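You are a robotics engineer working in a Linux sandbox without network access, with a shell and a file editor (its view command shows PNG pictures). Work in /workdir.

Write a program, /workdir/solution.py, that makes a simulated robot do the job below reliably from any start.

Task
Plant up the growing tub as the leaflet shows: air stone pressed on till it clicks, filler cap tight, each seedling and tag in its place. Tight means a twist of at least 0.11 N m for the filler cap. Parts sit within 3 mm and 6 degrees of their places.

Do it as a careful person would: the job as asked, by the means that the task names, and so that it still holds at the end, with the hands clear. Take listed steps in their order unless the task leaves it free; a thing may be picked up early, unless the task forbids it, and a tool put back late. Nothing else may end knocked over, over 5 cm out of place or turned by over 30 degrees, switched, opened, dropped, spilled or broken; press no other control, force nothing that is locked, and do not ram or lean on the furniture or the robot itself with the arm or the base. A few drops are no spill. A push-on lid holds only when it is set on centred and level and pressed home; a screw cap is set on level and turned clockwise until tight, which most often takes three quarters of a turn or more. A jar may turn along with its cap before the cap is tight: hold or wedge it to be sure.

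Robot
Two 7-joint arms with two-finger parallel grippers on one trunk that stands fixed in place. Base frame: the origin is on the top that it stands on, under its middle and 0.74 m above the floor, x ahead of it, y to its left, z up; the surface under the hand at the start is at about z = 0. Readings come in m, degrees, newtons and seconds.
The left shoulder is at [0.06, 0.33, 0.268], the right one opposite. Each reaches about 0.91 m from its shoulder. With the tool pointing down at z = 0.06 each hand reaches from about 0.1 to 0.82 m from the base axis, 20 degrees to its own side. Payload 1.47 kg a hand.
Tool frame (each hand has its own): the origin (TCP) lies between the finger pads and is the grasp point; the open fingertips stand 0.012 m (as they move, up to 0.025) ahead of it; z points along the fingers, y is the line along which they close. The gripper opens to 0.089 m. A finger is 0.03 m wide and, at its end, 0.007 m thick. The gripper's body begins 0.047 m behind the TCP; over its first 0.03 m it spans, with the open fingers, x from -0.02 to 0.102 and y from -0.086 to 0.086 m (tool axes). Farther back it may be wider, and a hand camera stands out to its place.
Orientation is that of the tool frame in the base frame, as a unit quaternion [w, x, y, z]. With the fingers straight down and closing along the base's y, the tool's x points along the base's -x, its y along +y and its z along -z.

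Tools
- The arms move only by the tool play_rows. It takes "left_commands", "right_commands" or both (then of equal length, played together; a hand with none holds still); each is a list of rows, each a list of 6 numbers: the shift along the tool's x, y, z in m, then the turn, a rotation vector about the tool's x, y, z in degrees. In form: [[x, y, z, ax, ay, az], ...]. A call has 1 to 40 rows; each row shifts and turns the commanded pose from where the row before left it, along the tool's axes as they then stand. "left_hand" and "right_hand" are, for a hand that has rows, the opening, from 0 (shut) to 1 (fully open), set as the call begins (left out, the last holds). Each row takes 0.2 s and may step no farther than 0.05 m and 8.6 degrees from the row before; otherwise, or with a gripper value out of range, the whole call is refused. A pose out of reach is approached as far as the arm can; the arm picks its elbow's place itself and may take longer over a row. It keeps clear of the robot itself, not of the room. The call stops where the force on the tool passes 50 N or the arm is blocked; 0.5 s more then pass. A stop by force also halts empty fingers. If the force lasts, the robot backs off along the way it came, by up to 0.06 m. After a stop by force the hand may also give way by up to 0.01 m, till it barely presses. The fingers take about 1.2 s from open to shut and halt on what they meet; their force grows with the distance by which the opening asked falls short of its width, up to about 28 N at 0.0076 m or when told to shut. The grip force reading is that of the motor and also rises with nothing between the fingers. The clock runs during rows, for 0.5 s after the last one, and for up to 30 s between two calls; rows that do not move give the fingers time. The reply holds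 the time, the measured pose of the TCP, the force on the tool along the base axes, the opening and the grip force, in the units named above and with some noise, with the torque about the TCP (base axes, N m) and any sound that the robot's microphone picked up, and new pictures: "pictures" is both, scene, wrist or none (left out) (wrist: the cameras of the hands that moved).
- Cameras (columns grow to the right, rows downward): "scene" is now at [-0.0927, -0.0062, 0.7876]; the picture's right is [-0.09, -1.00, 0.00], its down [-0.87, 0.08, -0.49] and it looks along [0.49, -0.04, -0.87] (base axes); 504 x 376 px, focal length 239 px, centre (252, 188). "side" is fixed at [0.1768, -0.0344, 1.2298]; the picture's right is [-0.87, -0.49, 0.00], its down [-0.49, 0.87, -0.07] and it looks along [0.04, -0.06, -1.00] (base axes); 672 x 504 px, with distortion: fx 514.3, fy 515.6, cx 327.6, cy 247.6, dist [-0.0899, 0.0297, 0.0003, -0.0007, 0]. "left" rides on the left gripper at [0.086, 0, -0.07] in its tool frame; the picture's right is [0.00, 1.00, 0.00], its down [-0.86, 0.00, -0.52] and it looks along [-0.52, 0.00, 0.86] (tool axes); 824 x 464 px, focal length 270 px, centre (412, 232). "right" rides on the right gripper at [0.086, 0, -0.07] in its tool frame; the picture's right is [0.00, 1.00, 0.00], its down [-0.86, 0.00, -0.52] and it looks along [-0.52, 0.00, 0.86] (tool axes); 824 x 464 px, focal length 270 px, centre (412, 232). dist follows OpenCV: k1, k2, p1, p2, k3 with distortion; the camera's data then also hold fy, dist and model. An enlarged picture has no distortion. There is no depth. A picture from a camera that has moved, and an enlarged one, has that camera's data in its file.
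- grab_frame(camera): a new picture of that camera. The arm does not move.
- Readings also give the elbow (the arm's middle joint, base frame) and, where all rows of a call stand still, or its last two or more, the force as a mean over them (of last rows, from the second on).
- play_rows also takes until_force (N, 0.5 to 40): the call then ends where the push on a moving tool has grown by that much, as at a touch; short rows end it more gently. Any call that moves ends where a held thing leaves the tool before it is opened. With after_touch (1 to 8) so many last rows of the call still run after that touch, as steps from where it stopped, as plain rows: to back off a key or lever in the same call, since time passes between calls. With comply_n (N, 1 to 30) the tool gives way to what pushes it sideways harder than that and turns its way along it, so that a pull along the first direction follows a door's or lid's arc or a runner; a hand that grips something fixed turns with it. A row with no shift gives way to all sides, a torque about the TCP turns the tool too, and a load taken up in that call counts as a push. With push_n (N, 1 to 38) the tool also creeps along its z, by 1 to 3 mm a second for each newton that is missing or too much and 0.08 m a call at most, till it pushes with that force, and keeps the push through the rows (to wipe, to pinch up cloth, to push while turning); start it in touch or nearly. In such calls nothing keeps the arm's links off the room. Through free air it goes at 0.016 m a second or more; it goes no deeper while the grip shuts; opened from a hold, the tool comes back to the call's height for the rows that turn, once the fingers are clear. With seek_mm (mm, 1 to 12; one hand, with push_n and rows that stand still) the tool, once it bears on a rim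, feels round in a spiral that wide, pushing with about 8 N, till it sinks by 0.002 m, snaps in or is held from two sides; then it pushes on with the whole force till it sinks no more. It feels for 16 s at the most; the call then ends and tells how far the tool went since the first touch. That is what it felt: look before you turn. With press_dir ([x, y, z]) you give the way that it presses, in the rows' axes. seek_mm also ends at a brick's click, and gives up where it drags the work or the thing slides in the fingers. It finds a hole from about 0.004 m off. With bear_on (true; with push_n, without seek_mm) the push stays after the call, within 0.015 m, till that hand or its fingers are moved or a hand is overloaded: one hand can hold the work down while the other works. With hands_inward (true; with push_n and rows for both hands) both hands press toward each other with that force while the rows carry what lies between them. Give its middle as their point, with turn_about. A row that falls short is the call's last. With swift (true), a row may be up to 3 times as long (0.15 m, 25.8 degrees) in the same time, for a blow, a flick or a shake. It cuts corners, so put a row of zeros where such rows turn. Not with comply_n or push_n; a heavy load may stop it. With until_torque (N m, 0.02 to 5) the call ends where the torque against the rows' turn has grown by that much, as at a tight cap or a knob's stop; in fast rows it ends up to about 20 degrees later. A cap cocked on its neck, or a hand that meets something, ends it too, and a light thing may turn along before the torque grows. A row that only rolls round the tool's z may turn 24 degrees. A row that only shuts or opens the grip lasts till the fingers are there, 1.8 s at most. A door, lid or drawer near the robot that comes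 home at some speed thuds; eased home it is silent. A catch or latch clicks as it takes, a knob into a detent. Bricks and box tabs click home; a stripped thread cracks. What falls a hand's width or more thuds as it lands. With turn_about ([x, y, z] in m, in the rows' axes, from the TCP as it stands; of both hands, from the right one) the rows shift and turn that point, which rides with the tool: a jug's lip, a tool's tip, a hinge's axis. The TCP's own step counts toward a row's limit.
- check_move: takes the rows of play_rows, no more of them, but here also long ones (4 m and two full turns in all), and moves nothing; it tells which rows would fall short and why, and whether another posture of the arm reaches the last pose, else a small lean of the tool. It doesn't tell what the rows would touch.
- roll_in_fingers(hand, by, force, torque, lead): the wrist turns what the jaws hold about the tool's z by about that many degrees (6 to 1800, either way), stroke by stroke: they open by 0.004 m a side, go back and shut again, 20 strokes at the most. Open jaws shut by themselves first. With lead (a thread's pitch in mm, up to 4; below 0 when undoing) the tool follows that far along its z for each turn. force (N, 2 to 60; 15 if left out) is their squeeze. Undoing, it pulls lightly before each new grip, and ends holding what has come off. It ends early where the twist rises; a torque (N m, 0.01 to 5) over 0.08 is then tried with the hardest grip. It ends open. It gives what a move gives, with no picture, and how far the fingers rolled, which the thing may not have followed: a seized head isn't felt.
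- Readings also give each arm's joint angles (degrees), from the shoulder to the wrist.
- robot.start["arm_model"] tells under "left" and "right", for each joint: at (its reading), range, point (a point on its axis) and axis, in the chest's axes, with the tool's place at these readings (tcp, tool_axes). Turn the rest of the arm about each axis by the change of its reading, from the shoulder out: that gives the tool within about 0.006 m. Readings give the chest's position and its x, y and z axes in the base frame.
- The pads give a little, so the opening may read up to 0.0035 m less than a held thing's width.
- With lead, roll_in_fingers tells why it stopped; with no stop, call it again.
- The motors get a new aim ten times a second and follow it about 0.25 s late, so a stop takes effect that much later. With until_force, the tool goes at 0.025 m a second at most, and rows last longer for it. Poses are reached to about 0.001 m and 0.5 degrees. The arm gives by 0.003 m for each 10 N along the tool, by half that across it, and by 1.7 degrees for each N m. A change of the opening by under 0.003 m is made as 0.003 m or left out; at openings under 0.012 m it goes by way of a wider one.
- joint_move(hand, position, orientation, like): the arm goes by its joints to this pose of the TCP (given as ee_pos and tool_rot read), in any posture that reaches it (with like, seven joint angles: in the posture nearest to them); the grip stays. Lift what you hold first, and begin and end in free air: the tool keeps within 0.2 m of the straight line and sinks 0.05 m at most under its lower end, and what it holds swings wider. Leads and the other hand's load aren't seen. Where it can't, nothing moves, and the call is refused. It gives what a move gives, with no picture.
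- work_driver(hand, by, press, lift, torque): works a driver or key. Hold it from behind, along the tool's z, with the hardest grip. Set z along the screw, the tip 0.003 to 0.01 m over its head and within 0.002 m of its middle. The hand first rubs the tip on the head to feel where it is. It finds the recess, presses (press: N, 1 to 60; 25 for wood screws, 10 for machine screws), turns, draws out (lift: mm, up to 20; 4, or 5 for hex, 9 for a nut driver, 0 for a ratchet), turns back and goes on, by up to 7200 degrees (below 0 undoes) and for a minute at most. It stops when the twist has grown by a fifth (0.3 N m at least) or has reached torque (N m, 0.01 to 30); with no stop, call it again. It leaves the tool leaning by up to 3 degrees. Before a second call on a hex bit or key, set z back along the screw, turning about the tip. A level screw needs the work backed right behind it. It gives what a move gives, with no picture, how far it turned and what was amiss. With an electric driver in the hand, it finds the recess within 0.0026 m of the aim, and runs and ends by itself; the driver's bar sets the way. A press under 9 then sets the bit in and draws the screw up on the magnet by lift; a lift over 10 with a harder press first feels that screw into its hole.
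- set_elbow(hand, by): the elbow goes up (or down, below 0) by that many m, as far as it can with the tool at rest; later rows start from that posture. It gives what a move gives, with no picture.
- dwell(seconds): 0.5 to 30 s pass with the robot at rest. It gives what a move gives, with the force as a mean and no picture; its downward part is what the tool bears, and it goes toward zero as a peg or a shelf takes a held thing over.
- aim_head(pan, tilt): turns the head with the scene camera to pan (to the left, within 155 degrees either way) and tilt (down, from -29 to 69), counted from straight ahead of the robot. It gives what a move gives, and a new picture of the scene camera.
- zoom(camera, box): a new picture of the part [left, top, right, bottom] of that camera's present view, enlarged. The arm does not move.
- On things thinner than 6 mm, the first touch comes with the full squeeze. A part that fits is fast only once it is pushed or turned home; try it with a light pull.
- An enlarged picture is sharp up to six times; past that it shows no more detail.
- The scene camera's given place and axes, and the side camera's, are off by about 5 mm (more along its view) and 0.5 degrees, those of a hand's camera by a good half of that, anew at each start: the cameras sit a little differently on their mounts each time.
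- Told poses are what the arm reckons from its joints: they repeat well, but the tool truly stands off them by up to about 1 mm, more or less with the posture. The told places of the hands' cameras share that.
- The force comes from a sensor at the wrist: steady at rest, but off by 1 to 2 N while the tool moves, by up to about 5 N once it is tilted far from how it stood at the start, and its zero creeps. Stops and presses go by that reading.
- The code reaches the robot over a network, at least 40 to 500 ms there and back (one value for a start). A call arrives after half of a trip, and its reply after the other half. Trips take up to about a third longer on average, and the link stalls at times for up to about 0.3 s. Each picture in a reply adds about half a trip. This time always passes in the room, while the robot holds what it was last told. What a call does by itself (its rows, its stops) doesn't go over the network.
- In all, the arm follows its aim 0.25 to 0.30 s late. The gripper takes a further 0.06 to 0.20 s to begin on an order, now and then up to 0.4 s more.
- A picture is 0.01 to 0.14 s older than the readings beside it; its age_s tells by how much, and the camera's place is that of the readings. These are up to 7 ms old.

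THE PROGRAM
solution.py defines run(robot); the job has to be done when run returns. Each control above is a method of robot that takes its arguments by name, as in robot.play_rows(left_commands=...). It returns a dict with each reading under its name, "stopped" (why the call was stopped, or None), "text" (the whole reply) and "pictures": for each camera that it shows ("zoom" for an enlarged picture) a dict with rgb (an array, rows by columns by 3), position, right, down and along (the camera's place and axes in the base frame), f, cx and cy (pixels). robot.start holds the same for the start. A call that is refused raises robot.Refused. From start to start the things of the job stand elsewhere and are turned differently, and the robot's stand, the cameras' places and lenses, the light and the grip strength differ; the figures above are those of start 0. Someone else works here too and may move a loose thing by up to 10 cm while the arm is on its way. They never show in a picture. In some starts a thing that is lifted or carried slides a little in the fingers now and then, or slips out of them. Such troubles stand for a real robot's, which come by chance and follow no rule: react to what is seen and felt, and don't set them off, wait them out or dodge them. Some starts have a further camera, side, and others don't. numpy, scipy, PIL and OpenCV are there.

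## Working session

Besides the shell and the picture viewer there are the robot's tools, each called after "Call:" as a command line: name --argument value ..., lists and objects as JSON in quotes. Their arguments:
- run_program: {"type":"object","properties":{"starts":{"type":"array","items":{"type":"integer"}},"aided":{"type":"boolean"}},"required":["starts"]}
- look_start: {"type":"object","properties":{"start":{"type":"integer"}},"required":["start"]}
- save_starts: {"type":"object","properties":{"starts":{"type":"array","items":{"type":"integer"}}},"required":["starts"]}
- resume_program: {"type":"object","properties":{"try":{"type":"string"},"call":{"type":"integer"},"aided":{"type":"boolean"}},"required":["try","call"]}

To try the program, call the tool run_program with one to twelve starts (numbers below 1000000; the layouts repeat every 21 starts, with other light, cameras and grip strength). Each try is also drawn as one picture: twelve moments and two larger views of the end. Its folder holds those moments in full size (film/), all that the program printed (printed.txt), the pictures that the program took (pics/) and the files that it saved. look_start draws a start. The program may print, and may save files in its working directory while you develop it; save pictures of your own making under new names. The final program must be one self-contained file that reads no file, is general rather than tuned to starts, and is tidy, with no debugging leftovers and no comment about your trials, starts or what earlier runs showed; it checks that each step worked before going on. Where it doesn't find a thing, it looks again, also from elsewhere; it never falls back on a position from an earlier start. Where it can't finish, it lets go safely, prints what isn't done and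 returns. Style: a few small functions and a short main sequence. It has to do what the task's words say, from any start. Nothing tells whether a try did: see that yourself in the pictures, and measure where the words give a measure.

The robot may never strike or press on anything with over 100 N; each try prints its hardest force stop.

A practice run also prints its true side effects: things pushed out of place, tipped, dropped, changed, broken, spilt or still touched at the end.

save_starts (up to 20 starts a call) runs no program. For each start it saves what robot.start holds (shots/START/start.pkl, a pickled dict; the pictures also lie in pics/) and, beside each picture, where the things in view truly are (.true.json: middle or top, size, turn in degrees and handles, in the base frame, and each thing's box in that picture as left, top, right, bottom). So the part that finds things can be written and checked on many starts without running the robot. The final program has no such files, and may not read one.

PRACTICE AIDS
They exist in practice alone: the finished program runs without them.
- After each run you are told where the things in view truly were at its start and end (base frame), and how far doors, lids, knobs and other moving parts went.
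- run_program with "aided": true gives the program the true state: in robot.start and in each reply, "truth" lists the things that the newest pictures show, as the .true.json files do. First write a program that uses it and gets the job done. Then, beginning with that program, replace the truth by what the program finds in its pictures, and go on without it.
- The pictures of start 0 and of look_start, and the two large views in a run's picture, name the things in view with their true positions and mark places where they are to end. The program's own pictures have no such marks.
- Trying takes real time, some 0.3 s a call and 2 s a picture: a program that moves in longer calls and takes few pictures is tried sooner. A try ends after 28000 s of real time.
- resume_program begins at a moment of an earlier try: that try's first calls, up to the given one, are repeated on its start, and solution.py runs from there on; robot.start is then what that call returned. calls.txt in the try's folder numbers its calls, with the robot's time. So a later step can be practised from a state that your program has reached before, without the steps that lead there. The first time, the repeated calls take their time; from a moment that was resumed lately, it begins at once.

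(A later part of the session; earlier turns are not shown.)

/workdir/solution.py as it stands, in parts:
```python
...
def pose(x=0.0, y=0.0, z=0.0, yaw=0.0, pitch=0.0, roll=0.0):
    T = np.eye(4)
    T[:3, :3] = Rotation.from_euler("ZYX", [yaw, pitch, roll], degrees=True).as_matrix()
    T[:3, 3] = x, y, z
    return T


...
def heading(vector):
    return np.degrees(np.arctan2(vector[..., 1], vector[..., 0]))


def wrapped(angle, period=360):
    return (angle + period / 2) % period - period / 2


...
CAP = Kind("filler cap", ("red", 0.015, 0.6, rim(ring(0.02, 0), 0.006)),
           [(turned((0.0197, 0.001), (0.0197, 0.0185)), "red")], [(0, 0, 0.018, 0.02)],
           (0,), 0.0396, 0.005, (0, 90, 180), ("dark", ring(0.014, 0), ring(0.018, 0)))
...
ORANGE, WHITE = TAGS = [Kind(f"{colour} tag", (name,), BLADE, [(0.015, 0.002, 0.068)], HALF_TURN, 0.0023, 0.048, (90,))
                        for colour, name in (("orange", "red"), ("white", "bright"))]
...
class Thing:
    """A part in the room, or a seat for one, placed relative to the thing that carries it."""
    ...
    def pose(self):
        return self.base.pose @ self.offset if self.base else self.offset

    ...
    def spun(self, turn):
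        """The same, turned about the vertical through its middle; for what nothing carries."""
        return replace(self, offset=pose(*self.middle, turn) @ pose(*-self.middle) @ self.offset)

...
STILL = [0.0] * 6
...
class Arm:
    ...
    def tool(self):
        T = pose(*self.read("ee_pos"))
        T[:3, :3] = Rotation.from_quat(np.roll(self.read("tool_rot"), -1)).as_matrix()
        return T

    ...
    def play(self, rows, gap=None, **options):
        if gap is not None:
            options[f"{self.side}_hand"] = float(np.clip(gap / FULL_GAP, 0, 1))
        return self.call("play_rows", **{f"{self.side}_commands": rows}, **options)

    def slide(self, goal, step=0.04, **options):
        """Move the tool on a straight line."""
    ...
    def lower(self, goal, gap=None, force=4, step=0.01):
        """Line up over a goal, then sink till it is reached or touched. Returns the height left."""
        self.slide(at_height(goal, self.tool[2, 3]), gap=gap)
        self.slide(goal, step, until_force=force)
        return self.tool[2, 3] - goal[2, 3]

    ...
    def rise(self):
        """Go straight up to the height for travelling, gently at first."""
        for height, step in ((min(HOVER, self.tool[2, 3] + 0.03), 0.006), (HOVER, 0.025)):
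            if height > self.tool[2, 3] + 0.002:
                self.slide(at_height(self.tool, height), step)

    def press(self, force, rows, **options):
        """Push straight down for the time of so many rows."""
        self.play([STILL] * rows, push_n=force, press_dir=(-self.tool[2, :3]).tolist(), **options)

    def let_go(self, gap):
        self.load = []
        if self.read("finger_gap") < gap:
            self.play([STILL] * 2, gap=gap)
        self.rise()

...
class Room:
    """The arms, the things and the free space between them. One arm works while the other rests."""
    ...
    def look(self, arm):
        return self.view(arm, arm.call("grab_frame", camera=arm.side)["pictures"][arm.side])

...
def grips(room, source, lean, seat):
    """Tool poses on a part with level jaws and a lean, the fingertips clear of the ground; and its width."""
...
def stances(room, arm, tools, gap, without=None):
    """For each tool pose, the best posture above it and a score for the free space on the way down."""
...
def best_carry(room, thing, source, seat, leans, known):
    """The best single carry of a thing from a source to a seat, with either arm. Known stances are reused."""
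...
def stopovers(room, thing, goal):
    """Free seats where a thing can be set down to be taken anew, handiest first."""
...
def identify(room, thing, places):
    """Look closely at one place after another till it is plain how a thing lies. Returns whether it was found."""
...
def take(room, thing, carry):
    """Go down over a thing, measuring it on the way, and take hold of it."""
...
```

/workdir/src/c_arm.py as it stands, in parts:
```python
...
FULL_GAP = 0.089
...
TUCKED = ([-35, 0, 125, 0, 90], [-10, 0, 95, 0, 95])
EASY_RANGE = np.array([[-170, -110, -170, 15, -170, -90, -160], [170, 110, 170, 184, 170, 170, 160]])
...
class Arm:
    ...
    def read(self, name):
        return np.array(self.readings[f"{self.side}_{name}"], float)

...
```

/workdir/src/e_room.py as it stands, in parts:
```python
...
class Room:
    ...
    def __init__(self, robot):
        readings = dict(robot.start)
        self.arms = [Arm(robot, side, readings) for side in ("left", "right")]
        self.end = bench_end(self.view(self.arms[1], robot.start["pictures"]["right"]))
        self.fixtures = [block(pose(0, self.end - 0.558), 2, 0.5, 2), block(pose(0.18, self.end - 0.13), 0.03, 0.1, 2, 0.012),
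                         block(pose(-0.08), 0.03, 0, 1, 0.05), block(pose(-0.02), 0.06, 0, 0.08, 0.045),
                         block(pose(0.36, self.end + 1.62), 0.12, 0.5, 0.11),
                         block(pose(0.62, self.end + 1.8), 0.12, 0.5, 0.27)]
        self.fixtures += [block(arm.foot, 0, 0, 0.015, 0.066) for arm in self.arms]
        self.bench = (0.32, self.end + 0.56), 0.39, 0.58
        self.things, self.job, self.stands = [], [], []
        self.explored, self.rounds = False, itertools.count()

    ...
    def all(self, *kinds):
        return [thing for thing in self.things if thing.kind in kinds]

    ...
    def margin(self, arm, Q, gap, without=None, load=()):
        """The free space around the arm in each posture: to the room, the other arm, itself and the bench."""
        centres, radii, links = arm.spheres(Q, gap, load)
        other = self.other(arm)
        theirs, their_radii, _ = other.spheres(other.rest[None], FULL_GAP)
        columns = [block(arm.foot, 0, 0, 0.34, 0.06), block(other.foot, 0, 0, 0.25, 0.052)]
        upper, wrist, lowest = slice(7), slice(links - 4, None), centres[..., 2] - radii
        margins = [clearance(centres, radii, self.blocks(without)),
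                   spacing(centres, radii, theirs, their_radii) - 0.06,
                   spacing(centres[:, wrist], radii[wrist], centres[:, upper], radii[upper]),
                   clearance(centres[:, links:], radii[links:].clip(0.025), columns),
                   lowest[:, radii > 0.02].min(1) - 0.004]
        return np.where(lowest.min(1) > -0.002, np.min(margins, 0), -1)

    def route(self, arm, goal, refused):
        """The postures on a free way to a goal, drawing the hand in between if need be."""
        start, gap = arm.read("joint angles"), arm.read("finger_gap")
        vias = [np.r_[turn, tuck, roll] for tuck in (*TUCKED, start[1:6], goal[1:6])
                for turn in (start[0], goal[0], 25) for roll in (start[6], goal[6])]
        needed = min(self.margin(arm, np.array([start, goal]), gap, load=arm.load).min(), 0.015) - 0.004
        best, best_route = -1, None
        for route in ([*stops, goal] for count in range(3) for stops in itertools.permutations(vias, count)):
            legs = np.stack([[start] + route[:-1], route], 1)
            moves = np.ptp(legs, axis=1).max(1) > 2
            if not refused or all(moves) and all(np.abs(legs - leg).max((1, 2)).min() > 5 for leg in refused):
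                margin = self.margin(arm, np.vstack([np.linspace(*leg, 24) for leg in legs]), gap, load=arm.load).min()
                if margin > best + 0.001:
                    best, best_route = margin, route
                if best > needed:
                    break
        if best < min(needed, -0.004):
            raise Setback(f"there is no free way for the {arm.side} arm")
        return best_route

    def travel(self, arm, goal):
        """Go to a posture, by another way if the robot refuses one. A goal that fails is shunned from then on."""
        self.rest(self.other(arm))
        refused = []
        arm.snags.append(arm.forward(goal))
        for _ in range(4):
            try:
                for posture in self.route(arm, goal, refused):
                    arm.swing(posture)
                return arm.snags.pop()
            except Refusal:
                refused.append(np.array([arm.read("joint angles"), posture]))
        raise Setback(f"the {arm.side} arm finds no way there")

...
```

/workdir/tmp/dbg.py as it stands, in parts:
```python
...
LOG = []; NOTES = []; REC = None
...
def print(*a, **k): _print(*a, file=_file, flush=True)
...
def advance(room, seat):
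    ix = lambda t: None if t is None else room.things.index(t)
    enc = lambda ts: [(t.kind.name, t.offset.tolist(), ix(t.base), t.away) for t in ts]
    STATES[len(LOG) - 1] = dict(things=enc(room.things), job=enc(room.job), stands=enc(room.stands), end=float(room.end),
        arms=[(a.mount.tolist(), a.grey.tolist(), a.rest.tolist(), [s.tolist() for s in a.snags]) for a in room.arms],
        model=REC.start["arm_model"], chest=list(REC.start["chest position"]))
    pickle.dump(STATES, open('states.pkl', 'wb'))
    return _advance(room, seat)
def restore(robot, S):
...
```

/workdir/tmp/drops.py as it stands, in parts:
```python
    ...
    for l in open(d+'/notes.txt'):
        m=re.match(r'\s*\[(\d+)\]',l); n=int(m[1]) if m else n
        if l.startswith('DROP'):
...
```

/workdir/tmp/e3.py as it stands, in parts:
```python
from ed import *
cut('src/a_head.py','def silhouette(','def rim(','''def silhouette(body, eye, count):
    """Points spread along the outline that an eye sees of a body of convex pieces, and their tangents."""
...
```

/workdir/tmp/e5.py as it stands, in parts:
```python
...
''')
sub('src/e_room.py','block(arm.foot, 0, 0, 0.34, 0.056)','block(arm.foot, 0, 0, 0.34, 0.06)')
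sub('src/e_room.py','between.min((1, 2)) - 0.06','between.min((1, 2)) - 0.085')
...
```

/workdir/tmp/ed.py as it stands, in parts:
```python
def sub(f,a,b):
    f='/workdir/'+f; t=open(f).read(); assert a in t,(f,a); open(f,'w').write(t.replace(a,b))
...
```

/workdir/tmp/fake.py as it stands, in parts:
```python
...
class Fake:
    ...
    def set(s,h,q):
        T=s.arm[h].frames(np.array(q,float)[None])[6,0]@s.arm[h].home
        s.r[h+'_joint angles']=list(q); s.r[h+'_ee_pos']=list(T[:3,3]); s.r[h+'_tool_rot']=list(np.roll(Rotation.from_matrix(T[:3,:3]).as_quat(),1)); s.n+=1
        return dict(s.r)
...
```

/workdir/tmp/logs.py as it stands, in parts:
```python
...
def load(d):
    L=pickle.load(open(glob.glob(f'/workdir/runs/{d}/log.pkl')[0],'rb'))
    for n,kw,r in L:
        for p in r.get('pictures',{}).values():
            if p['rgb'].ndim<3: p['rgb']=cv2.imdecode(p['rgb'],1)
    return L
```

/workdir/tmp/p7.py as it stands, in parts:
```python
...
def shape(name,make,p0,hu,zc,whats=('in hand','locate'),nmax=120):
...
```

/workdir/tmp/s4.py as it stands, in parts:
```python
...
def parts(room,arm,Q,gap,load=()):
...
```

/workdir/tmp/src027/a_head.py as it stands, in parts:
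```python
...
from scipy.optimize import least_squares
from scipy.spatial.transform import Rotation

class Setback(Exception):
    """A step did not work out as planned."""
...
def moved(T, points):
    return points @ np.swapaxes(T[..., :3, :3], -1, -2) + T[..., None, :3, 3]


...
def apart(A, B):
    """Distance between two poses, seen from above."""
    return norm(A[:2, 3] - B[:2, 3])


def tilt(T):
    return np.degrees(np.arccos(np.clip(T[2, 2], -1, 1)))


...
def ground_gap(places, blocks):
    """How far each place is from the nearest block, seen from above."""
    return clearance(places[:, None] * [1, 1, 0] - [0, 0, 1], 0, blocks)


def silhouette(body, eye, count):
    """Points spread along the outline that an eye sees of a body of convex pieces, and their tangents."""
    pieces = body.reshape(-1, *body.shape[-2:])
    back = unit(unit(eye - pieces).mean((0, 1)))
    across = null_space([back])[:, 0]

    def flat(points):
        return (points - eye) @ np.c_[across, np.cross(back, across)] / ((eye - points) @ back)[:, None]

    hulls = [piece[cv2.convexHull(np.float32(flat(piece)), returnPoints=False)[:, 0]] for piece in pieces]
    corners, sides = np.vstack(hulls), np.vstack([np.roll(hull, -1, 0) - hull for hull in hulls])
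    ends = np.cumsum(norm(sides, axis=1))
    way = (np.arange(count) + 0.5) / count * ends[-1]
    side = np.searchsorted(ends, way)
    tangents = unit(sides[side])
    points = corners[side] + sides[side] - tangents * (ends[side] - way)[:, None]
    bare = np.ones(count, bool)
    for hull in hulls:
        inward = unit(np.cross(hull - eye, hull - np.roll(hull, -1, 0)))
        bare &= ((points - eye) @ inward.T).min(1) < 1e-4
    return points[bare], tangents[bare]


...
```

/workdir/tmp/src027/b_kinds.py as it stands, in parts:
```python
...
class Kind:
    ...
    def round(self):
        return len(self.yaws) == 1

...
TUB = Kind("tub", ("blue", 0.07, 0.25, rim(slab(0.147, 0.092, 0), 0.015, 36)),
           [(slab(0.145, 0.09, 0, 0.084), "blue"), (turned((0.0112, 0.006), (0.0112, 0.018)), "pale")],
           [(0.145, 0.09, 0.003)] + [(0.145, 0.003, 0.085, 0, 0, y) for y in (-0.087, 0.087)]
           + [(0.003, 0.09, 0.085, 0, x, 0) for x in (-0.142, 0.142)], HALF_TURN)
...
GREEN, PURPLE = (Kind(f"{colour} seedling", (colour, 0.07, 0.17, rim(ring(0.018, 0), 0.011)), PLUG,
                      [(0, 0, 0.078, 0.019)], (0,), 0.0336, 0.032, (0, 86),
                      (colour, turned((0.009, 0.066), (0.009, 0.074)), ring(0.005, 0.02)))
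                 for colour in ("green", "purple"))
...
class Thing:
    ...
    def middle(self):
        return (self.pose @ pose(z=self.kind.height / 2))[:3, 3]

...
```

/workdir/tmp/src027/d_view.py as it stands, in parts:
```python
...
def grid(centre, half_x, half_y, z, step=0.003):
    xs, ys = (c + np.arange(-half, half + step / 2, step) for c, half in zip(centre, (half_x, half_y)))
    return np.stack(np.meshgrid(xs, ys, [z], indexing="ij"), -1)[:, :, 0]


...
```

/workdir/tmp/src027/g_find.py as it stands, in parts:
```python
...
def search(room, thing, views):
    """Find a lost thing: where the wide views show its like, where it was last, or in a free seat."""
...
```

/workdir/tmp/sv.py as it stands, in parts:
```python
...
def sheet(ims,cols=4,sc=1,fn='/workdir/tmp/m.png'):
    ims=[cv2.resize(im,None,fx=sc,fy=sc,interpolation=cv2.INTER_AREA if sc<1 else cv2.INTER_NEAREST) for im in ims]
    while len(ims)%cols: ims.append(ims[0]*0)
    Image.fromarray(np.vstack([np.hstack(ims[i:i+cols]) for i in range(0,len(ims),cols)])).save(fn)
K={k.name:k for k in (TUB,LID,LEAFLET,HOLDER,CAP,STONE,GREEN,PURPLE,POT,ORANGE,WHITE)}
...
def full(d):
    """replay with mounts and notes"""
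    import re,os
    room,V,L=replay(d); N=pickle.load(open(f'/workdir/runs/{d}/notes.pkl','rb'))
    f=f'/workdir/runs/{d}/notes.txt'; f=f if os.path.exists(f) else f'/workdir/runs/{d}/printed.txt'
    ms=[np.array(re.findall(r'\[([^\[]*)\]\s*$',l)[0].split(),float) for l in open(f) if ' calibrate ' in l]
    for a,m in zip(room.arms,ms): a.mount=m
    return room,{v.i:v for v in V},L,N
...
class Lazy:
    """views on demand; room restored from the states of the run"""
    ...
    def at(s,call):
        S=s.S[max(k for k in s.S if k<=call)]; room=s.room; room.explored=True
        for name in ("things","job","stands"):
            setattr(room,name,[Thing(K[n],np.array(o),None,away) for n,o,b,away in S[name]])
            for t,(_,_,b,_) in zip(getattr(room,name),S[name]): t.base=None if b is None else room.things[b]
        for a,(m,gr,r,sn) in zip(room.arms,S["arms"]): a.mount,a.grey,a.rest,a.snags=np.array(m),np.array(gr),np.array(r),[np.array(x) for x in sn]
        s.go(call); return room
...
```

```bash
cd /workdir; python3 - <<'E'
import sys; sys.path.insert(0,'tmp')
from ed import sub
s=open('src/e_room.py').read()
a=s.index("    def route(self"); b=s.index("    def travel(self")
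new='''    def toll(self, arm, leg, ends):
        """What it costs that a leg leaves little room. Near the ends of the way, their own room is enough."""
        Q = np.linspace(*leg, 2 + int(np.ptp(leg, axis=0).max() / 2.5))
        space = self.margin(arm, np.vstack([ends, Q]), arm.read("finger_gap"), load=arm.load)
        wanted = (space[:2] - 0.004 + 0.0004 * np.abs(Q[:, None] - ends).max(2)).min(1).clip(None, 0.011)
        return 2e4 * max(0, np.max(wanted - space[2:])) if np.all(space[2:] > wanted.clip(None, -0.003)) else np.inf

    def route(self, arm, goal, refused):
        """The postures on a short and free way to a goal, drawing the hand in between if need be."""
        start, _ = ends = np.array([arm.read("joint angles"), goal])
        vias = np.array([np.r_[turn, tuck, roll] for tuck in (*TUCKED, *ends[:, 1:6])
                         for turn in (*ends[:, 0], 25) for roll in ends[:, 6]])
        strays = self.random.choice(np.vstack([vias, *[ends] * 8]), 90) + self.random.normal(0, 12, (90, 7))
        vias = np.vstack([vias, strays.clip(*EASY_RANGE)])
        stops = np.vstack([ends, vias[self.margin(arm, vias, FULL_GAP, load=arm.load) > 0.004][:60]])
        costs, checked = 80 + np.abs(stops[:, None] - stops).max(2), set()
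        for leg in refused:
            costs[np.ix_(*(np.abs(stops - end).max(1) < 5 for end in leg))] = np.inf
        while (onward := dijkstra(costs.T, indices=1, return_predecessors=True)[1])[0] >= 0:
            way = [0]
            while way[-1] != 1:
                way.append(onward[way[-1]])
            fresh = set(zip(way, way[1:])) - checked
            if not fresh:
                return stops[way[1:]]
            for leg in fresh:
                costs[leg] += self.toll(arm, stops[list(leg)], ends)
            checked |= fresh
        raise Setback(f"there is no free way for the {arm.side} arm")

'''
open('src/e_room.py','w').write(s[:a]+new+s[b:])
sub('src/e_room.py',"self.explored, self.rounds = False, itertools.count()","self.explored, self.rounds, self.random = False, itertools.count(), np.random.default_rng(0)")
sub('src/e_room.py',"start, _ = ends = np","ends = np")
sub('src/a_head.py',"from scipy.spatial","from scipy.sparse.csgraph import dijkstra\nfrom scipy.spatial")
sub('src/e_room.py',"upper, wrist, lowest = slice(7)","upper, wrist, lowest = slice(7)")
E
cat > tmp/s6.py <<'E'
import sys; sys.path.insert(0,'/workdir/tmp')
from s4 import *
def go(Z,i,side,goal):
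    room=Z.at(i); a=room.arms[side]; t=time.time(); q0=a.read('joint angles')
    goal=a.rest if goal is None else goal
    try:
        R=room.route(a,np.array(goal),[]); Q=np.vstack([np.linspace(p,q,60) for p,q in zip([q0,*R[:-1]],R)])
        print(i,q0.round(),parts(room,a,q0[None],.089),'\n   ',R.round().tolist(),parts(room,a,Q,.089),round(time.time()-t,1))
    except Setback as e: print(i,q0,parts(room,a,q0[None],.089),e,round(time.time()-t,1))
Z=Lazy('027_start94')
go(Z,349,1,Z.L[372][1]['like']); go(Z,696,1,None)
Z=Lazy('027_start68'); go(Z,1244,1,None)
for i in range(1228,1245): print(i,Z.L[i][0],Z.L[i][2].get('right_joint angles'),Z.L[i][2].get('right_ee_pos'))
E
python3 tmp/s6.py | cut -c1-250; cat tmp/pl2.py
```

```text
349 [-29.5 -32.7  -0.3 120.   -0.1  72.9   0.1] {'fix0': 13, 'fix1': 26, 'fix2': 129} there is no free way for the right arm 8.6
696 [129. -59. -13. 155. -11.  83.  60.] {'fix1': -14, 'fix2': 19, 'fix0': 26} 
    [[119.0, -46.0, -11.0, 170.0, -26.0, 77.0, 50.0], [-30.0, -33.0, 0.0, 120.0, 0.0, 73.0, 0.0]] {'fix1': -14, 'fix2': 6, 'fix0': 12} 0.3
1244 [ -86.  -37.   -3.  146.   -2.   71. -117.] {'fix0': 0, 'fix1': 16, 'fix2': 83} 
    [[-90.0, -27.0, -9.0, 167.0, 0.0, 67.0, -87.0], [-46.0, -50.0, 10.0, 139.0, 8.0, 97.0, -45.0], [-50.0, -33.0, 0.0, 120.0, -0.0, 73.0, 0.0]] {'fix0': 0, 'fix1': 2, 'col': 17} 0.5
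1228 play_rows [-48.0, -32.7, -1.4, 120.0, -0.8, 72.7, 0.6] [0.305, -0.621, 0.4302]
1229 joint_move [-48.0, -32.7, -1.4, 120.0, -0.8, 72.7, 0.6] [0.305, -0.6209, 0.4302]
1230 joint_move [25.1, -34.9, 0.1, 124.9, -0.2, 89.9, 0.8] [0.3262, -0.2052, 0.369]
1231 joint_move [-54.4, -49.0, -31.0, 146.9, -23.2, 78.4, -146.2] [0.0361, -0.6037, 0.2502]
1232 grab_frame None None
1233 play_rows [-54.2, -48.4, -30.7, 146.7, -23.2, 78.7, -145.7] [0.0372, -0.6036, 0.2499]
1234 play_rows [-54.6, -35.4, -44.8, 163.8, -33.6, 48.4, -144.6] [0.0363, -0.6028, 0.1004]
1235 grab_frame None None
1236 play_rows [-55.2, -40.9, -41.7, 161.6, -31.6, 55.8, -145.0] [0.0365, -0.6026, 0.1298]
1237 play_rows [-54.1, -49.1, -31.0, 146.8, -23.2, 78.9, -145.8] [0.037, -0.6022, 0.2506]
1238 joint_move [-85.8, -36.7, -3.2, 145.6, -2.2, 71.2, -117.7] [0.0611, -0.6223, 0.2496]
1239 grab_frame None None
1240 play_rows [-85.6, -36.7, -3.7, 145.6, -2.0, 71.2, -118.1] [0.0609, -0.6222, 0.2496]
1241 play_rows [-84.8, -22.6, -5.5, 162.4, -3.6, 40.3, -116.8] [0.0607, -0.6218, 0.0999]
1242 grab_frame None None
1243 play_rows [-86.0, -27.5, -3.9, 160.1, -2.7, 47.4, -117.4] [0.0606, -0.6219, 0.1303]
1244 play_rows [-85.8, -36.9, -3.3, 145.7, -2.3, 71.2, -117.4] [0.0601, -0.6215, 0.2497]
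from sv import *
from fake import Fake
LAY=pickle.load(open('layouts.pkl','rb')); K={k.name:k for k in (TUB,LID,LEAFLET,HOLDER,CAP,STONE,GREEN,PURPLE,POT,ORANGE,WHITE)}
def setup(s):
    rb=Fake(s,Arm); room=Room(rb); room.make_way(); room.explored=True
    for n,T,b in LAY[s]: room.things.append(Thing(K[n],T,room.things[b] if b is not None else None))
    room.job=jobs(room); room.stands=[replace(t) for t in room.all(LID,*TAGS)]
    return rb,room
def jobs(room):
    tub,lid=room.all(TUB,LID)
    return ([Thing(STONE,pose(z=.018),tub),Thing(LID,pose(z=.075),tub),Thing(CAP,pose(z=.025),lid)]+[Thing(POT,pose(*h,-.012),lid) for h in HOLES]
      +[Thing(PURPLE if (tub.pose@pose(*h))[0,3]*0+h[1]>0 else GREEN,pose(*h,-.009),lid) for h in HOLES]+[Thing(ORANGE if h[0]>0 else WHITE,pose(*h,.014),lid) for h in SLOTS])
if __name__=='__main__':
  for s in map(int,sys.argv[1:]):
    t0=time.time(); rb,room=setup(s); out=f'{s}:'; done=[]
    for seat in jobs(room):
        th=min([t for t in room.all(seat.kind) if t not in done],key=lambda t:apart(t.pose,seat.pose)); out+=' '+seat.kind.name[:3]
        for _ in range(3):
            try:
                c=plan(room,th,seat); lean=round(np.degrees(np.arcsin(c.grip[2,0])))
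                out+=f'[{c.arm.side[0]}{lean or ""} {c.score*1e3:.0f}]'
                room.travel(c.arm,c.first); th.away=True; room.travel(c.arm,c.last); th.away=False
            except Setback as e: out+='FAIL '+str(e)+str([c.arm.read('joint angles').round(),c.first.round(),c.last.round()]); break
            th.offset,th.base=c.seat.offset,c.seat.base
            if apart(th.pose,seat.pose)<.001: break
        th.offset,th.base=seat.offset,seat.base; done.append(th)
    print(out,rb.n,f'{time.time()-t0:.0f}s',flush=True)
```

```bash
cd /workdir; cat > tmp/s7.py <<'E'
import sys,re; sys.path.insert(0,'/workdir/tmp')
from s4 import *
def draw(room,th,half=0.2,sc=900):
    n=int(2*half*sc); im=np.full((n,n,3),225,np.uint8); c=th.middle[:2]
    px=lambda P:np.round(np.c_[(c[1]+half-P[:,1])*sc,(c[0]+half-P[:,0])*sc]).astype(np.int32)
    P=grid(c,half,half,0,1/sc)[:n,:n][::-1,::-1].reshape(-1,3)
    im[(ground_gap(P,room.fixtures)<0).reshape(n,n)]=(120,120,120)
    for t in room.things:
        if t.away and t is not th: continue
        for body,_ in t.kind.outlines[:1]:
            for piece in body.reshape(-1,*body.shape[-2:]):
                h=cv2.convexHull(px(moved(t.pose,piece)))
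                cv2.polylines(im,[h],True,(255,0,0) if t is th else {TUB:(0,0,255),GREEN:(0,160,0),PURPLE:(160,0,160)}.get(t.kind,(0,0,0)),2 if t is th else 1)
    if th.kind.round:
        a=px(moved(th.pose,np.array([[0,0,0],[0,0,th.kind.height]]))); cv2.arrowedLine(im,tuple(a[0]),tuple(a[1]),(255,0,0))
    return im
if __name__=='__main__':
    cases=[];ims=[]
    for d in sorted(glob.glob('/workdir/runs/027*')):
        d=d.split('/')[-1]; Z=Lazy(d); n=0; seen=[]
        for l in open(f'/workdir/runs/{d}/notes.txt'):
            m=re.match(r'\s*\[(\d+)\]',l); n=int(m[1]) if m else n
            m=re.search('no arm can take the (.*) to',l)
            if m and n in Z.S:
                room=Z.at(n); c=[t for t in room.all(K[m[1]]) if not t.upright and not t.base]
                if not c or any(apart(c[-1].pose,s)<.02 for s in seen): continue
                th=c[-1]; seen.append(th.pose); im=draw(room,th); cv2.putText(im,f'{len(cases)} {d[-2:]}@{n} {th.middle.round(2)} {tilt(th.pose):.0f}',(3,14),0,.45,(0,0,200)); ims.append(im)
                cases.append((d,n,room.things.index(th),Z.S[n],Z.L[0][2]))
    pickle.dump(cases,open('/workdir/tmp/tight.pkl','wb')); sheet(ims,4)
E
python3 tmp/s7.py
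```

```text
(no output)
```

View /workdir/tmp/m.png

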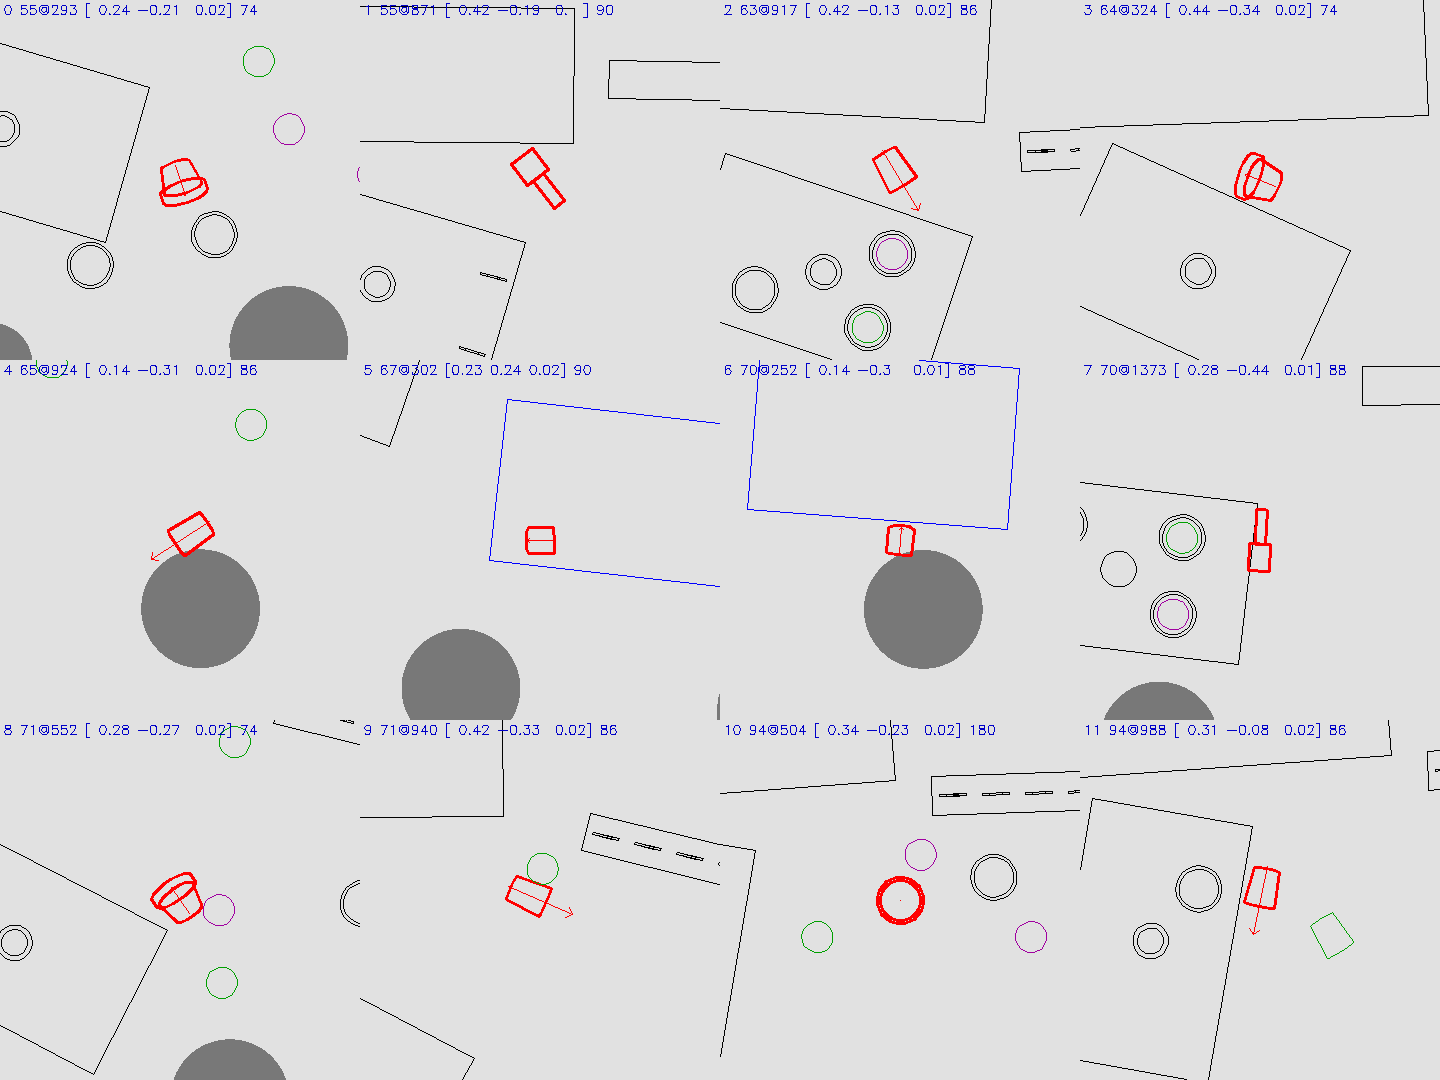

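```bash
cd /workdir; cat > tmp/s8.py <<'E'
import sys,re; sys.path.insert(0,'/workdir/tmp')
from s4 import *
for d,n in (('027_start65',1642),('027_start71',1371),('027_start64',1409)):
    Z=Lazy(d); print(d)
    for i in range(n+6,n+16):
        nm,kw,r=Z.L[i]
        s='right' if 'right_commands' in kw or kw.get('hand')=='right' else 'left' if 'left_commands' in kw else None
        if s and nm=='play_rows': print(i,kw.get(s+'_hand'),kw.get('until_force'),r[s+'_ee_pos'],r[s+'_finger_gap'],r[s+'_grip_force'],r[s+'_contact_force'],str(r['stopped'])[:0], re.findall('heard.*',r['text']))
        elif nm=='grab_frame': print(i,nm,[(t['centre'],t['tilt'],t['yaw'],t['size']) for t in r['truth'] if 'tag' in t['name'] and t['tilt']>20])
    print([l[:150] for l in open(f'/workdir/runs/{d}/notes.txt') if re.match(r'\s*\[(\d+)\]',l) and n<=int(re.match(r'\s*\[(\d+)\]',l)[1])<n+16])
E
python3 tmp/s8.py
```

```text
027_start65
1648 None 4 [0.4338, -0.2002, 0.0783] 0.0557 0.0 [-0.6, -0.4, -0.1]  []
1649 grab_frame [([0.408, -0.175, 0.001], 90, -134.0, [0.03, 0.002, 0.068])]
1650 0.48405121916239685 None [0.4339, -0.2002, 0.0785] 0.0427 0.1 [-0.5, -0.1, -0.4]  []
1651 None 4 [0.4337, -0.2, 0.0326] 0.0427 0.1 [-0.7, -0.3, -0.2]  []
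1652 None 2 [0.4338, -0.1998, 0.0272] 0.0427 0.2 [-0.5, -0.1, 0.1]  []
1653 0.0 None [0.434, -0.2001, 0.0276] 0.0 23.2 [-0.8, 0.3, 1.5]  []
1654 0.48405121916239685 None [0.4343, -0.2002, 0.0272] 0.0437 0.1 [-0.6, 0.0, -0.5]  []
1655 None None [0.4343, -0.2002, 0.0578] 0.0437 0.0 [-0.6, -0.2, -0.1]  []
1656 None None [0.4346, -0.2003, 0.2501] 0.0437 0.1 [-0.6, 0.1, -0.2]  []
['[1642] identify white tag d=[-143.3   18.4 -193.1] 92.6/90.0 ERR=[ 0.3 -0.5  0.1] tilt 90 yaw 0.1 0.89 6 \n', '[1642] CARRY white tag right 90.0 -> 0.0 lean 24.0 66.0 5.17 26.0\n', '[1646] locate white tag d=[-1.6  1.4  0. ] 0.0/90.0 ERR=[-1.2  0.9  0.1] tilt 90 yaw 0.2 [0.8558]\n', '[1649] locate white tag d=[-0.1  0.2  0. ] -0.0/90.0 ERR=[-1.3  1.1  0.1] tilt 90 yaw 0.2 [0.8558 0.8654]\n', '     [1652] t=3399.8 play_rows the force on the tool changed by as much as w []\n']
027_start71
1377 0.630118634892734 None [0.4068, -0.1923, 0.1188] 0.0559 0.1 [-2.5, 1.1, -0.1]  []
1378 None 4 [0.4068, -0.1911, 0.0789] 0.0559 0.1 [-2.5, 1.0, -0.4]  []
1379 grab_frame [([0.444, -0.204, 0.001], 90, -108.0, [0.03, 0.002, 0.068])]
1380 0.48405121916239685 None [0.407, -0.1918, 0.0786] 0.0428 0.0 [-2.6, 1.3, -0.4]  []
1381 None 4 [0.4061, -0.1911, 0.0327] 0.0428 0.1 [-2.6, 1.1, -0.3]  []
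1382 None 2 [0.4061, -0.1921, 0.0276] 0.0428 0.3 [-2.4, 1.2, 0.3]  []
1383 0.0 None [0.4067, -0.1911, 0.0282] 0.0 20.6 [-3.2, 0.7, 1.5]  []
1384 0.48405121916239685 None [0.4067, -0.1916, 0.0277] 0.0432 0.0 [-2.6, 1.5, 0.5]  []
1385 None None [0.4067, -0.1914, 0.058] 0.0432 0.0 [-2.7, 1.3, -0.5]  []
1386 None None [0.407, -0.1907, 0.2491] 0.0432 0.1 [-2.6, 1.1, -0.1]  []
['[1371] identify orange tag d=[   1.1   -1.7 -176.9] -179.5/90.0 ERR=[-0.7 -0.2  0.1] tilt 90 yaw 0.4 0.95 6 \n', '[1371] CARRY orange tag left 90.0 -> 0.0 lean 24.0 66.0 10.19 26.0\n', '[1376] locate orange tag d=[-0.4  0.9  0. ] -0.0/90.0 ERR=[-1.1  0.7  0.1] tilt 90 yaw 0.2 [0.9423]\n', '[1379] locate orange tag d=[-0. -0.  0.] 0.0/90.0 ERR=[-1.2  0.7  0.1] tilt 90 yaw 0.3 [0.9423 0.8654]\n', '     [1382] t=3560.3 play_rows the force on the tool changed by as much as w []\n']
027_start64
1415 None 4 [0.3739, -0.6437, 0.0751] 0.0556 0.0 [-0.7, 0.6, 1.2]  []
1416 grab_frame [([0.412, -0.619, 0.009], 103, -58.0, [0.03, 0.002, 0.068])]
1417 0.48405121916239685 None [0.3741, -0.6435, 0.0754] 0.0424 0.1 [-0.6, 0.5, 1.2]  []
1418 None 4 [0.3735, -0.642, 0.0288] 0.0424 0.1 [-0.8, 0.5, 1.2]  []
1419 None 2 [0.3732, -0.6421, 0.0282] 0.0424 0.0 [-1.0, 0.3, 1.5]  []
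1420 0.0 None [0.3733, -0.6424, 0.0284] 0.0 22.9 [-0.8, 0.4, 1.1]  []
1421 0.48405121916239685 None [0.3733, -0.6423, 0.0284] 0.0433 0.0 [-0.9, 0.4, 1.1]  []
1422 None None [0.3732, -0.6427, 0.0582] 0.0433 0.0 [-0.8, 0.6, 0.9]  []
1423 None None [0.3731, -0.643, 0.2495] 0.0433 0.0 [-0.9, 0.4, 1.0]  []
['[1409] identify white tag d=[  -6.    -4.1 -179.5] 177.4/103.8 ERR=[-0.6 -1.1 -0.2] tilt 103 yaw 0.3 0.89 6 \n', '[1409] CARRY white tag right 103.84 -> 0.0 lean 48.02 55.84 7.1 26.0\n', '[1413] locate white tag d=[0.6 1.3 0. ] -0.0/103.8 ERR=[ 0.1  0.2 -0.2] tilt 103 yaw 0.3 [0.8762]\n', '[1416] locate white tag d=[0.1 0.  0. ] 0.0/103.8 ERR=[ 0.2  0.2 -0.2] tilt 103 yaw 0.3 [0.8667 0.8667]\n', '     [1419] t=3153.2 play_rows the force on the tool changed by as much as w []\n']
```

```bash
cd /workdir; cat > tmp/probe_tag.py <<'E'

def track(room, arm, tag):
    room.look(arm)
    X = [t for t in REC.truth if 'tag' in t['name'] and 'holder' not in t['name'] and t['tilt'] > 20]
    if not X: print('   unseen'); return
    t = X[0]
    turn = wrapped(t['yaw'] - heading(tag.pose[:3, 0]), 180)
    T = tag.spun(turn); T.offset[:2, 3] += (t['centre'] - T.middle)[:2]
    print('   tag moved', ((T.middle - tag.middle) * 1e3).round(1), round(turn, 1), t['tilt'], t['centre'])
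    tag.offset = T.offset
def _run(robot):
    room = Room(robot); start(room)
    tag = room.all(ORANGE)[0]
    spot = stopovers(room, room.all(CAP)[0], pose(0.35, -0.15))[0]
    seat = Thing(tag.kind, pose(*spot.pose[:2, 3], 0.004))
    carry = best_carry(room, tag, tag, seat, (0,), {}); arm = carry.arm
    take(room, tag, carry); arm.rise(); room.travel(arm, carry.last)
    arm.lower(carry.seat.pose @ carry.grip)
    arm.slide(arm.tool @ pose(roll=12)); arm.let_go(0.06); tag.away = True
    identify(room, tag, [seat.pose]); print('READY', len(LOG) - 1)
    advance0 = globals()['_advance']; globals()['_advance'] = lambda *a: None; advance(room, None)
    for lean, push, height, width in ((0, 4, .053, .03), (0, 10, .053, .03), (12, 5, .053, .03), (24, 4, .053, .03), (24, 10, .053, .03), (36, 6, .053, .03), (48, 6, .053, .03), (24, 6, .028, .014)):
        holds_, _ = grips(room, tag, lean, seat)
        if not len(holds_): print('no grip', lean); continue
        G = holds_[0].copy(); G[2, 3] += height - 0.054
        best = max(((a, *stances(room, a, (tag.pose @ G)[None], 0.056, tag)) for a in room.arms), key=lambda o: o[2][0])
        arm = best[0]
        if best[2][0] < 0: print('no stance', lean); continue
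        room.travel(arm, best[1][0])
        arm.lower(pose(z=0.05) @ tag.pose @ G, width + 0.013); track(room, arm, tag)
        arm.lower(pose(z=0.002) @ tag.pose @ G); z0 = arm.tool[2, 3]
        arm.press(push, 12); z1, f1 = arm.tool[2, 3], arm.read('contact_force')
        arm.play([STILL] * 8, gap=0, push_n=push, press_dir=(-arm.tool[2, :3]).tolist())
        z2, f2, g2 = arm.tool[2, 3], arm.read('contact_force'), arm.read('finger_gap')
        try:
            arm.slide(pose(z=0.03) @ arm.tool, 0.004); g3 = arm.read('finger_gap'); room.look(arm)
            print('TRY', lean, push, height, 'plan z', (tag.pose @ G)[2, 3].round(4), 'z', z0, z1, z2, 'f', f1, f2, 'gap', g2, g3, [(t['centre'], t['tilt']) for t in REC.truth if 'tag' in t['name'] and t['tilt'] > 20])
            arm.lower(pose(z=-0.027) @ arm.tool)
        except Setback as e: print('TRY', lean, push, height, 'gap', g2, e)
        arm.let_go(0.05); track(room, arm, tag)
E
cat src/*.py tmp/dbg.py tmp/probe_tag.py > solution.py; python3 -c "import ast;ast.parse(open('solution.py').read())"; cd tmp; timeout 550 python3 pl2.py 4 6 10 17 18 20 2>&1 | cut -c1-400
```

```text
4: air[l12 11] lid[l 14] fil[l 11] net[l-12 11] net[r-42 -2][l-12 10] net[r 14] net[r-12 10] pur[r 11] gre[l 14] pur[r 14] gre[r-12 11] ora[l 14] ora[r 13] whi[r 14] whi[l-24 9] 48 20s
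6: air[l-36 6][l 14] lid[l 14] fil[l-24 6][l 9] net[r-12 9] net[r 14] net[r 14] net[r-42 2][r 14] pur[r12 7] gre[l 14] pur[r-12 9] gre[l 14] ora[l 14] ora[r 13] whi[r 14] whi[r 13] 46 26s
10: air[l-12 11] lid[l 14] fil[l70 -6][l 11] net[r12 3] net[r12 10] net[r 14] net[r-24 7][l-12 11] pur[l 14] gre[l 14] pur[r 11] gre[r 14] ora[r 13] ora[r48 8] whi[r 13] whi[r 13] 44 58s
17: air[l 14] lid[l 14] fil[l 9] net[l 14] net[r-36 8][l 14] net[r12 10] net[r 14] pur[l 12] gre[r-12 11] pur[r-36 8][l-12 11] gre[r12 10] ora[l 14] ora[r 14] whi[l 14] whi[r 14] 51 21s
18: air[r12 9] lid[l 14] fil[l36 7][l 11] net[r 13] net[l-12 11] net[r 13] net[r-36 4][r-12 11] pur[l 13] gre[l 14] pur[r-12 11] gre[r-12 9] ora[r 14] ora[r 10] whi[r 13] whi[r24 10] 46 35s
20: air[l 14] lid[l 14] fil[l-24 8][r 11] net[r-42 -12][l 13] net[r 14] net[r-12 11] net[r 14] pur[l 14] gre[l 14] pur[r-12 10] gre[r-36 8][l 14] ora[r 14] ora[r-12 9] whi[l-24 9] whi[r 13] 51 33s
```

Call:
run_program --starts '[1]' --aided true

```text
start 1: the program ran to its end; ended at 416 s after 179 calls; force stops 0; side effects: none; picture: runs/028_start1/film.png
truly, at the start (base frame, m): growing tub middle [0.336, -0.268, 0.043], turned 68.0 degrees; tub lid middle [0.471, 0.109, 0.02], turned -62.0 degrees; net pot middle [0.359, -0.498, 0.018], turned -101.0 degrees; green basil seedling middle [0.293, -0.707, 0.039], turned -35.0 degrees; control tag middle [0.455, -0.674, 0.046], turned -90.0 degrees; net pot middle [0.098, -0.44, 0.018], turned 131.0 degrees; green basil seedling middle [0.185, -0.608, 0.039], turned -156.0 degrees; experiment tag middle [0.455, -0.578, 0.046], turned -90.0 degrees; net pot middle [0.323, -0.622, 0.018], turned 157.0 degrees; purple basil seedling middle [0.103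, -0.713, 0.039], turned -120.0 degrees; control tag middle [0.455, -0.626, 0.046], turned -90.0 degrees; net pot middle [0.206, -0.792, 0.018], turned 145.0 degrees; purple basil seedling middle [0.624, -0.613, 0.039], turned -85.0 degrees; experiment tag middle [0.455, -0.722, 0.046], turned -90.0 degrees; air stone middle [0.271, 0.11, 0.015], turned -100.0 degrees; filler cap middle [0.095, 0.033, 0.009], turned 100.0 degrees
truly, at the end (base frame, m): growing tub middle [0.336, -0.268, 0.043], turned 68.0 degrees; tub lid middle [0.568, 0.098, 0.02], turned -62.0 degrees; net pot middle [0.359, -0.498, 0.018], turned -101.0 degrees; green basil seedling middle [0.293, -0.707, 0.039], turned -35.0 degrees; control tag middle [0.455, -0.674, 0.046], turned -90.0 degrees; net pot middle [0.098, -0.44, 0.018], turned 131.0 degrees; green basil seedling middle [0.185, -0.608, 0.039], turned -156.0 degrees; experiment tag middle [0.455, -0.578, 0.046], turned -90.0 degrees; net pot middle [0.323, -0.622, 0.018], turned 157.0 degrees; purple basil seedling middle [0.103, -0.713, 0.039], turned -120.0 degrees; control tag middle [0.455, -0.626, 0.046], turned -90.0 degrees; net pot middle [0.206, -0.792, 0.018], turned 145.0 degrees; purple basil seedling middle [0.624, -0.613, 0.039], turned -85.0 degrees; experiment tag middle [0.23, -0.047, 0.001], turned 4.0 degrees; air stone middle [0.271, 0.11, 0.015], turned -100.0 degrees; filler cap middle [0.095, 0.033, 0.009], turned 100.0 degrees
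calls 180 t 415.3 real 558
```

```bash
cd /workdir; cut -c1-260 runs/028_start1/notes.txt | grep -v "t=.*force on the tool"
```

```text
[45] calibrate lid d=[0. 0. 0.] -0.0/0.0 ERR=[-97.   10.5   0. ] tilt 0 yaw -0.5 [0.96 1.   1.   0.98 0.95 1.   0.   0.   0.   0.03 0.  ] [-0.0034  0.0029  0.0001  0.084  -0.0037 -0.1842]
SETBACK the lid did not stay where it was
[90] calibrate tub d=[0. 0. 0.] -0.0/0.0 ERR=[-0.1 -0.5 -0.5] tilt 0 yaw -0.5 [0.79 0.79 0.88 0.97 0.   0.78 0.63 0.95 0.96 0.76 0.67] [-0.0027  0.002  -0.0007  0.0262 -0.1138 -0.2801]
[112] calibrate tub d=[0. 0. 0.] 0.0/0.0 ERR=[ 1.   0.1 -0.5] tilt 0 yaw -0.3 [0.82 0.88 0.8  0.63 0.77 0.81 0.78 0.75 0.81 0.84 0.94] [-0.0025 -0.0026 -0.0033  0.0598  0.196   0.106 ]
[112] tube tub d=[0. 0. 0.] 0.0/0.0 ERR=[ 1.   0.1 -0.5] tilt 0 yaw -0.3 0.5 -0.02
[116] locate tag holder d=[ 2. -3.  0.] 0.1/0.0 [0.9798]
[119] locate tag holder d=[-0.1 -0.6  0. ] 0.0/0.0 [0.98   0.8519]
[154] identify orange tag d=[-234.7  706.9  -10.9] -89.2/90.0 ERR=[-0.1 -0.9  0.1] tilt 90 yaw 0.0 0.95 6 
READY 154
   tag moved [0.1 0.9 0. ] -0.0 90 [0.222, -0.05, 0.001]
TRY 0 4 0.053 plan z 0.0248 z 0.0272 0.0239 0.0251 f [ 0.3 -1.   3.9] [ 0.8 -0.9  4.3] gap 0.0299 0.0299 [([0.222, -0.05, 0.03], 90)]
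   tag moved [0. 0. 0.] 0.0 90 [0.222, -0.05, 0.001]
   tag moved [0. 0. 0.] 0.0 90 [0.222, -0.05, 0.001]
     [179] t=415.3 play_rows the held thing left the tool; the commanded p []
Traceback (most recent call last):
  File "solution.py", line 1363, in run
    try: _run(REC)
         ~~~~^^^^^
  File "solution.py", line 1421, in _run
    arm.play([STILL] * 8, gap=0, push_n=push, press_dir=(-arm.tool[2, :3]).tolist())
    ~~~~~~~~^^^^^^^^^^^^^^^^^^^^^^^^^^^^^^^^^^^^^^^^^^^^^^^^^^^^^^^^^^^^^^^^^^^^^^^^
  File "solution.py", line 387, in play
    return self.call("play_rows", **{f"{self.side}_commands": rows}, **options)
           ~~~~~~~~~^^^^^^^^^^^^^^^^^^^^^^^^^^^^^^^^^^^^^^^^^^^^^^^^^^^^^^^^^^^
  File "solution.py", line 381, in call
    raise Setback(f"something slipped out of the {self.side} hand")
<run_path>.Setback: something slipped out of the right hand
```

```bash
cd /workdir; cat > tmp/mk.py <<'E'
# mk.py RUN CALL probe.py : resume harness with STATE + probe body
import sys,pickle,glob
S=pickle.load(open(f'/workdir/runs/{sys.argv[1]}/states.pkl','rb'))
s=''.join(open(f).read() for f in sorted(glob.glob('/workdir/src/*.py')))+open('/workdir/tmp/dbg.py').read()
s+=f'\nSTATE = {S[int(sys.argv[2])]!r}\n'+open(sys.argv[3]).read()
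open('/workdir/solution.py','w').write(s); compile(s,'s','exec')
E
python3 - <<'E'
s=open('tmp/probe_tag.py').read()
a=s.index("    room = Room(robot); start(room)"); b=s.index("    for lean, push")
s=s[:a]+"    room = restore(robot, STATE); tag = [t for t in room.all(ORANGE) if not t.base][0]; seat = Thing(tag.kind, pose())\n"+s[b:]
s=s.replace("((0, 4, .053, .03), (0, 10, .053, .03), (12, 5, .053, .03), (24, 4, .053, .03), (24, 10, .053, .03), (36, 6, .053, .03), (48, 6, .053, .03), (24, 6, .028, .014))","((24, 3, .053, .03), (12, 3, .053, .03), (36, 3, .053, .03), (48, 3, .05, .03), (24, 5, .053, .03), (0, 2, .053, .03), (24, 3, .028, .014), (0, 3, .028, .014))")
s=s.replace("""        arm.play([STILL] * 8, gap=0, push_n=push, press_dir=(-arm.tool[2, :3]).tolist())
""","""        with suppress(Setback): arm.play([STILL] * 8, gap=0, push_n=push, press_dir=(-arm.tool[2, :3]).tolist())
""")
open('tmp/probe_tag.py','w').write(s)
E
python3 tmp/mk.py 028_start1 154 tmp/probe_tag.py; sed -n '152,157p' runs/028_start1/calls.txt
```

```text
152 346.3 s grab_frame
153 348.7 s play_rows
154 350.8 s play_rows
155 355.0 s joint_move
156 358.3 s joint_move
157 359.7 s play_rows
```

Call:
resume_program --try "028_start1" --call 154 --aided true

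```text
start 1: the program ran to its end; ended at 615 s after 110 calls; force stops 0; side effects: none; picture: runs/029_start1/film.png
truly, at the start (base frame, m): growing tub middle [0.336, -0.268, 0.043], turned 68.0 degrees; tub lid middle [0.471, 0.109, 0.02], turned -62.0 degrees; net pot middle [0.359, -0.498, 0.018], turned -101.0 degrees; green basil seedling middle [0.293, -0.707, 0.039], turned -35.0 degrees; control tag middle [0.455, -0.674, 0.046], turned -90.0 degrees; net pot middle [0.098, -0.44, 0.018], turned 131.0 degrees; green basil seedling middle [0.185, -0.608, 0.039], turned -156.0 degrees; experiment tag middle [0.455, -0.578, 0.046], turned -90.0 degrees; net pot middle [0.323, -0.622, 0.018], turned 157.0 degrees; purple basil seedling middle [0.103, -0.713, 0.039], turned -120.0 degrees; control tag middle [0.455, -0.626, 0.046], turned -90.0 degrees; net pot middle [0.206, -0.792, 0.018], turned 145.0 degrees; purple basil seedling middle [0.624, -0.613, 0.039], turned -85.0 degrees; experiment tag middle [0.455, -0.722, 0.046], turned -90.0 degrees; air stone middle [0.271, 0.11, 0.015], turned -100.0 degrees; filler cap middle [0.095, 0.033, 0.009], turned 100.0 degrees
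truly, at the end (base frame, m): growing tub middle [0.336, -0.268, 0.043], turned 68.0 degrees; tub lid middle [0.568, 0.098, 0.02], turned -62.0 degrees; net pot middle [0.359, -0.498, 0.018], turned -101.0 degrees; green basil seedling middle [0.293, -0.707, 0.039], turned -35.0 degrees; control tag middle [0.455, -0.674, 0.046], turned -90.0 degrees; net pot middle [0.098, -0.44, 0.018], turned 131.0 degrees; green basil seedling middle [0.185, -0.608, 0.039], turned -156.0 degrees; experiment tag middle [0.455, -0.578, 0.046], turned -90.0 degrees; net pot middle [0.323, -0.622, 0.018], turned 157.0 degrees; purple basil seedling middle [0.103, -0.713, 0.039], turned -120.0 degrees; control tag middle [0.455, -0.626, 0.046], turned -90.0 degrees; net pot middle [0.206, -0.792, 0.018], turned 145.0 degrees; purple basil seedling middle [0.624, -0.613, 0.039], turned -85.0 degrees; experiment tag middle [0.236, -0.05, 0.001], turned 2.0 degrees; air stone middle [0.271, 0.11, 0.015], turned -100.0 degrees; filler cap middle [0.095, 0.033, 0.009], turned 100.0 degrees
calls 111 t None real 368
```

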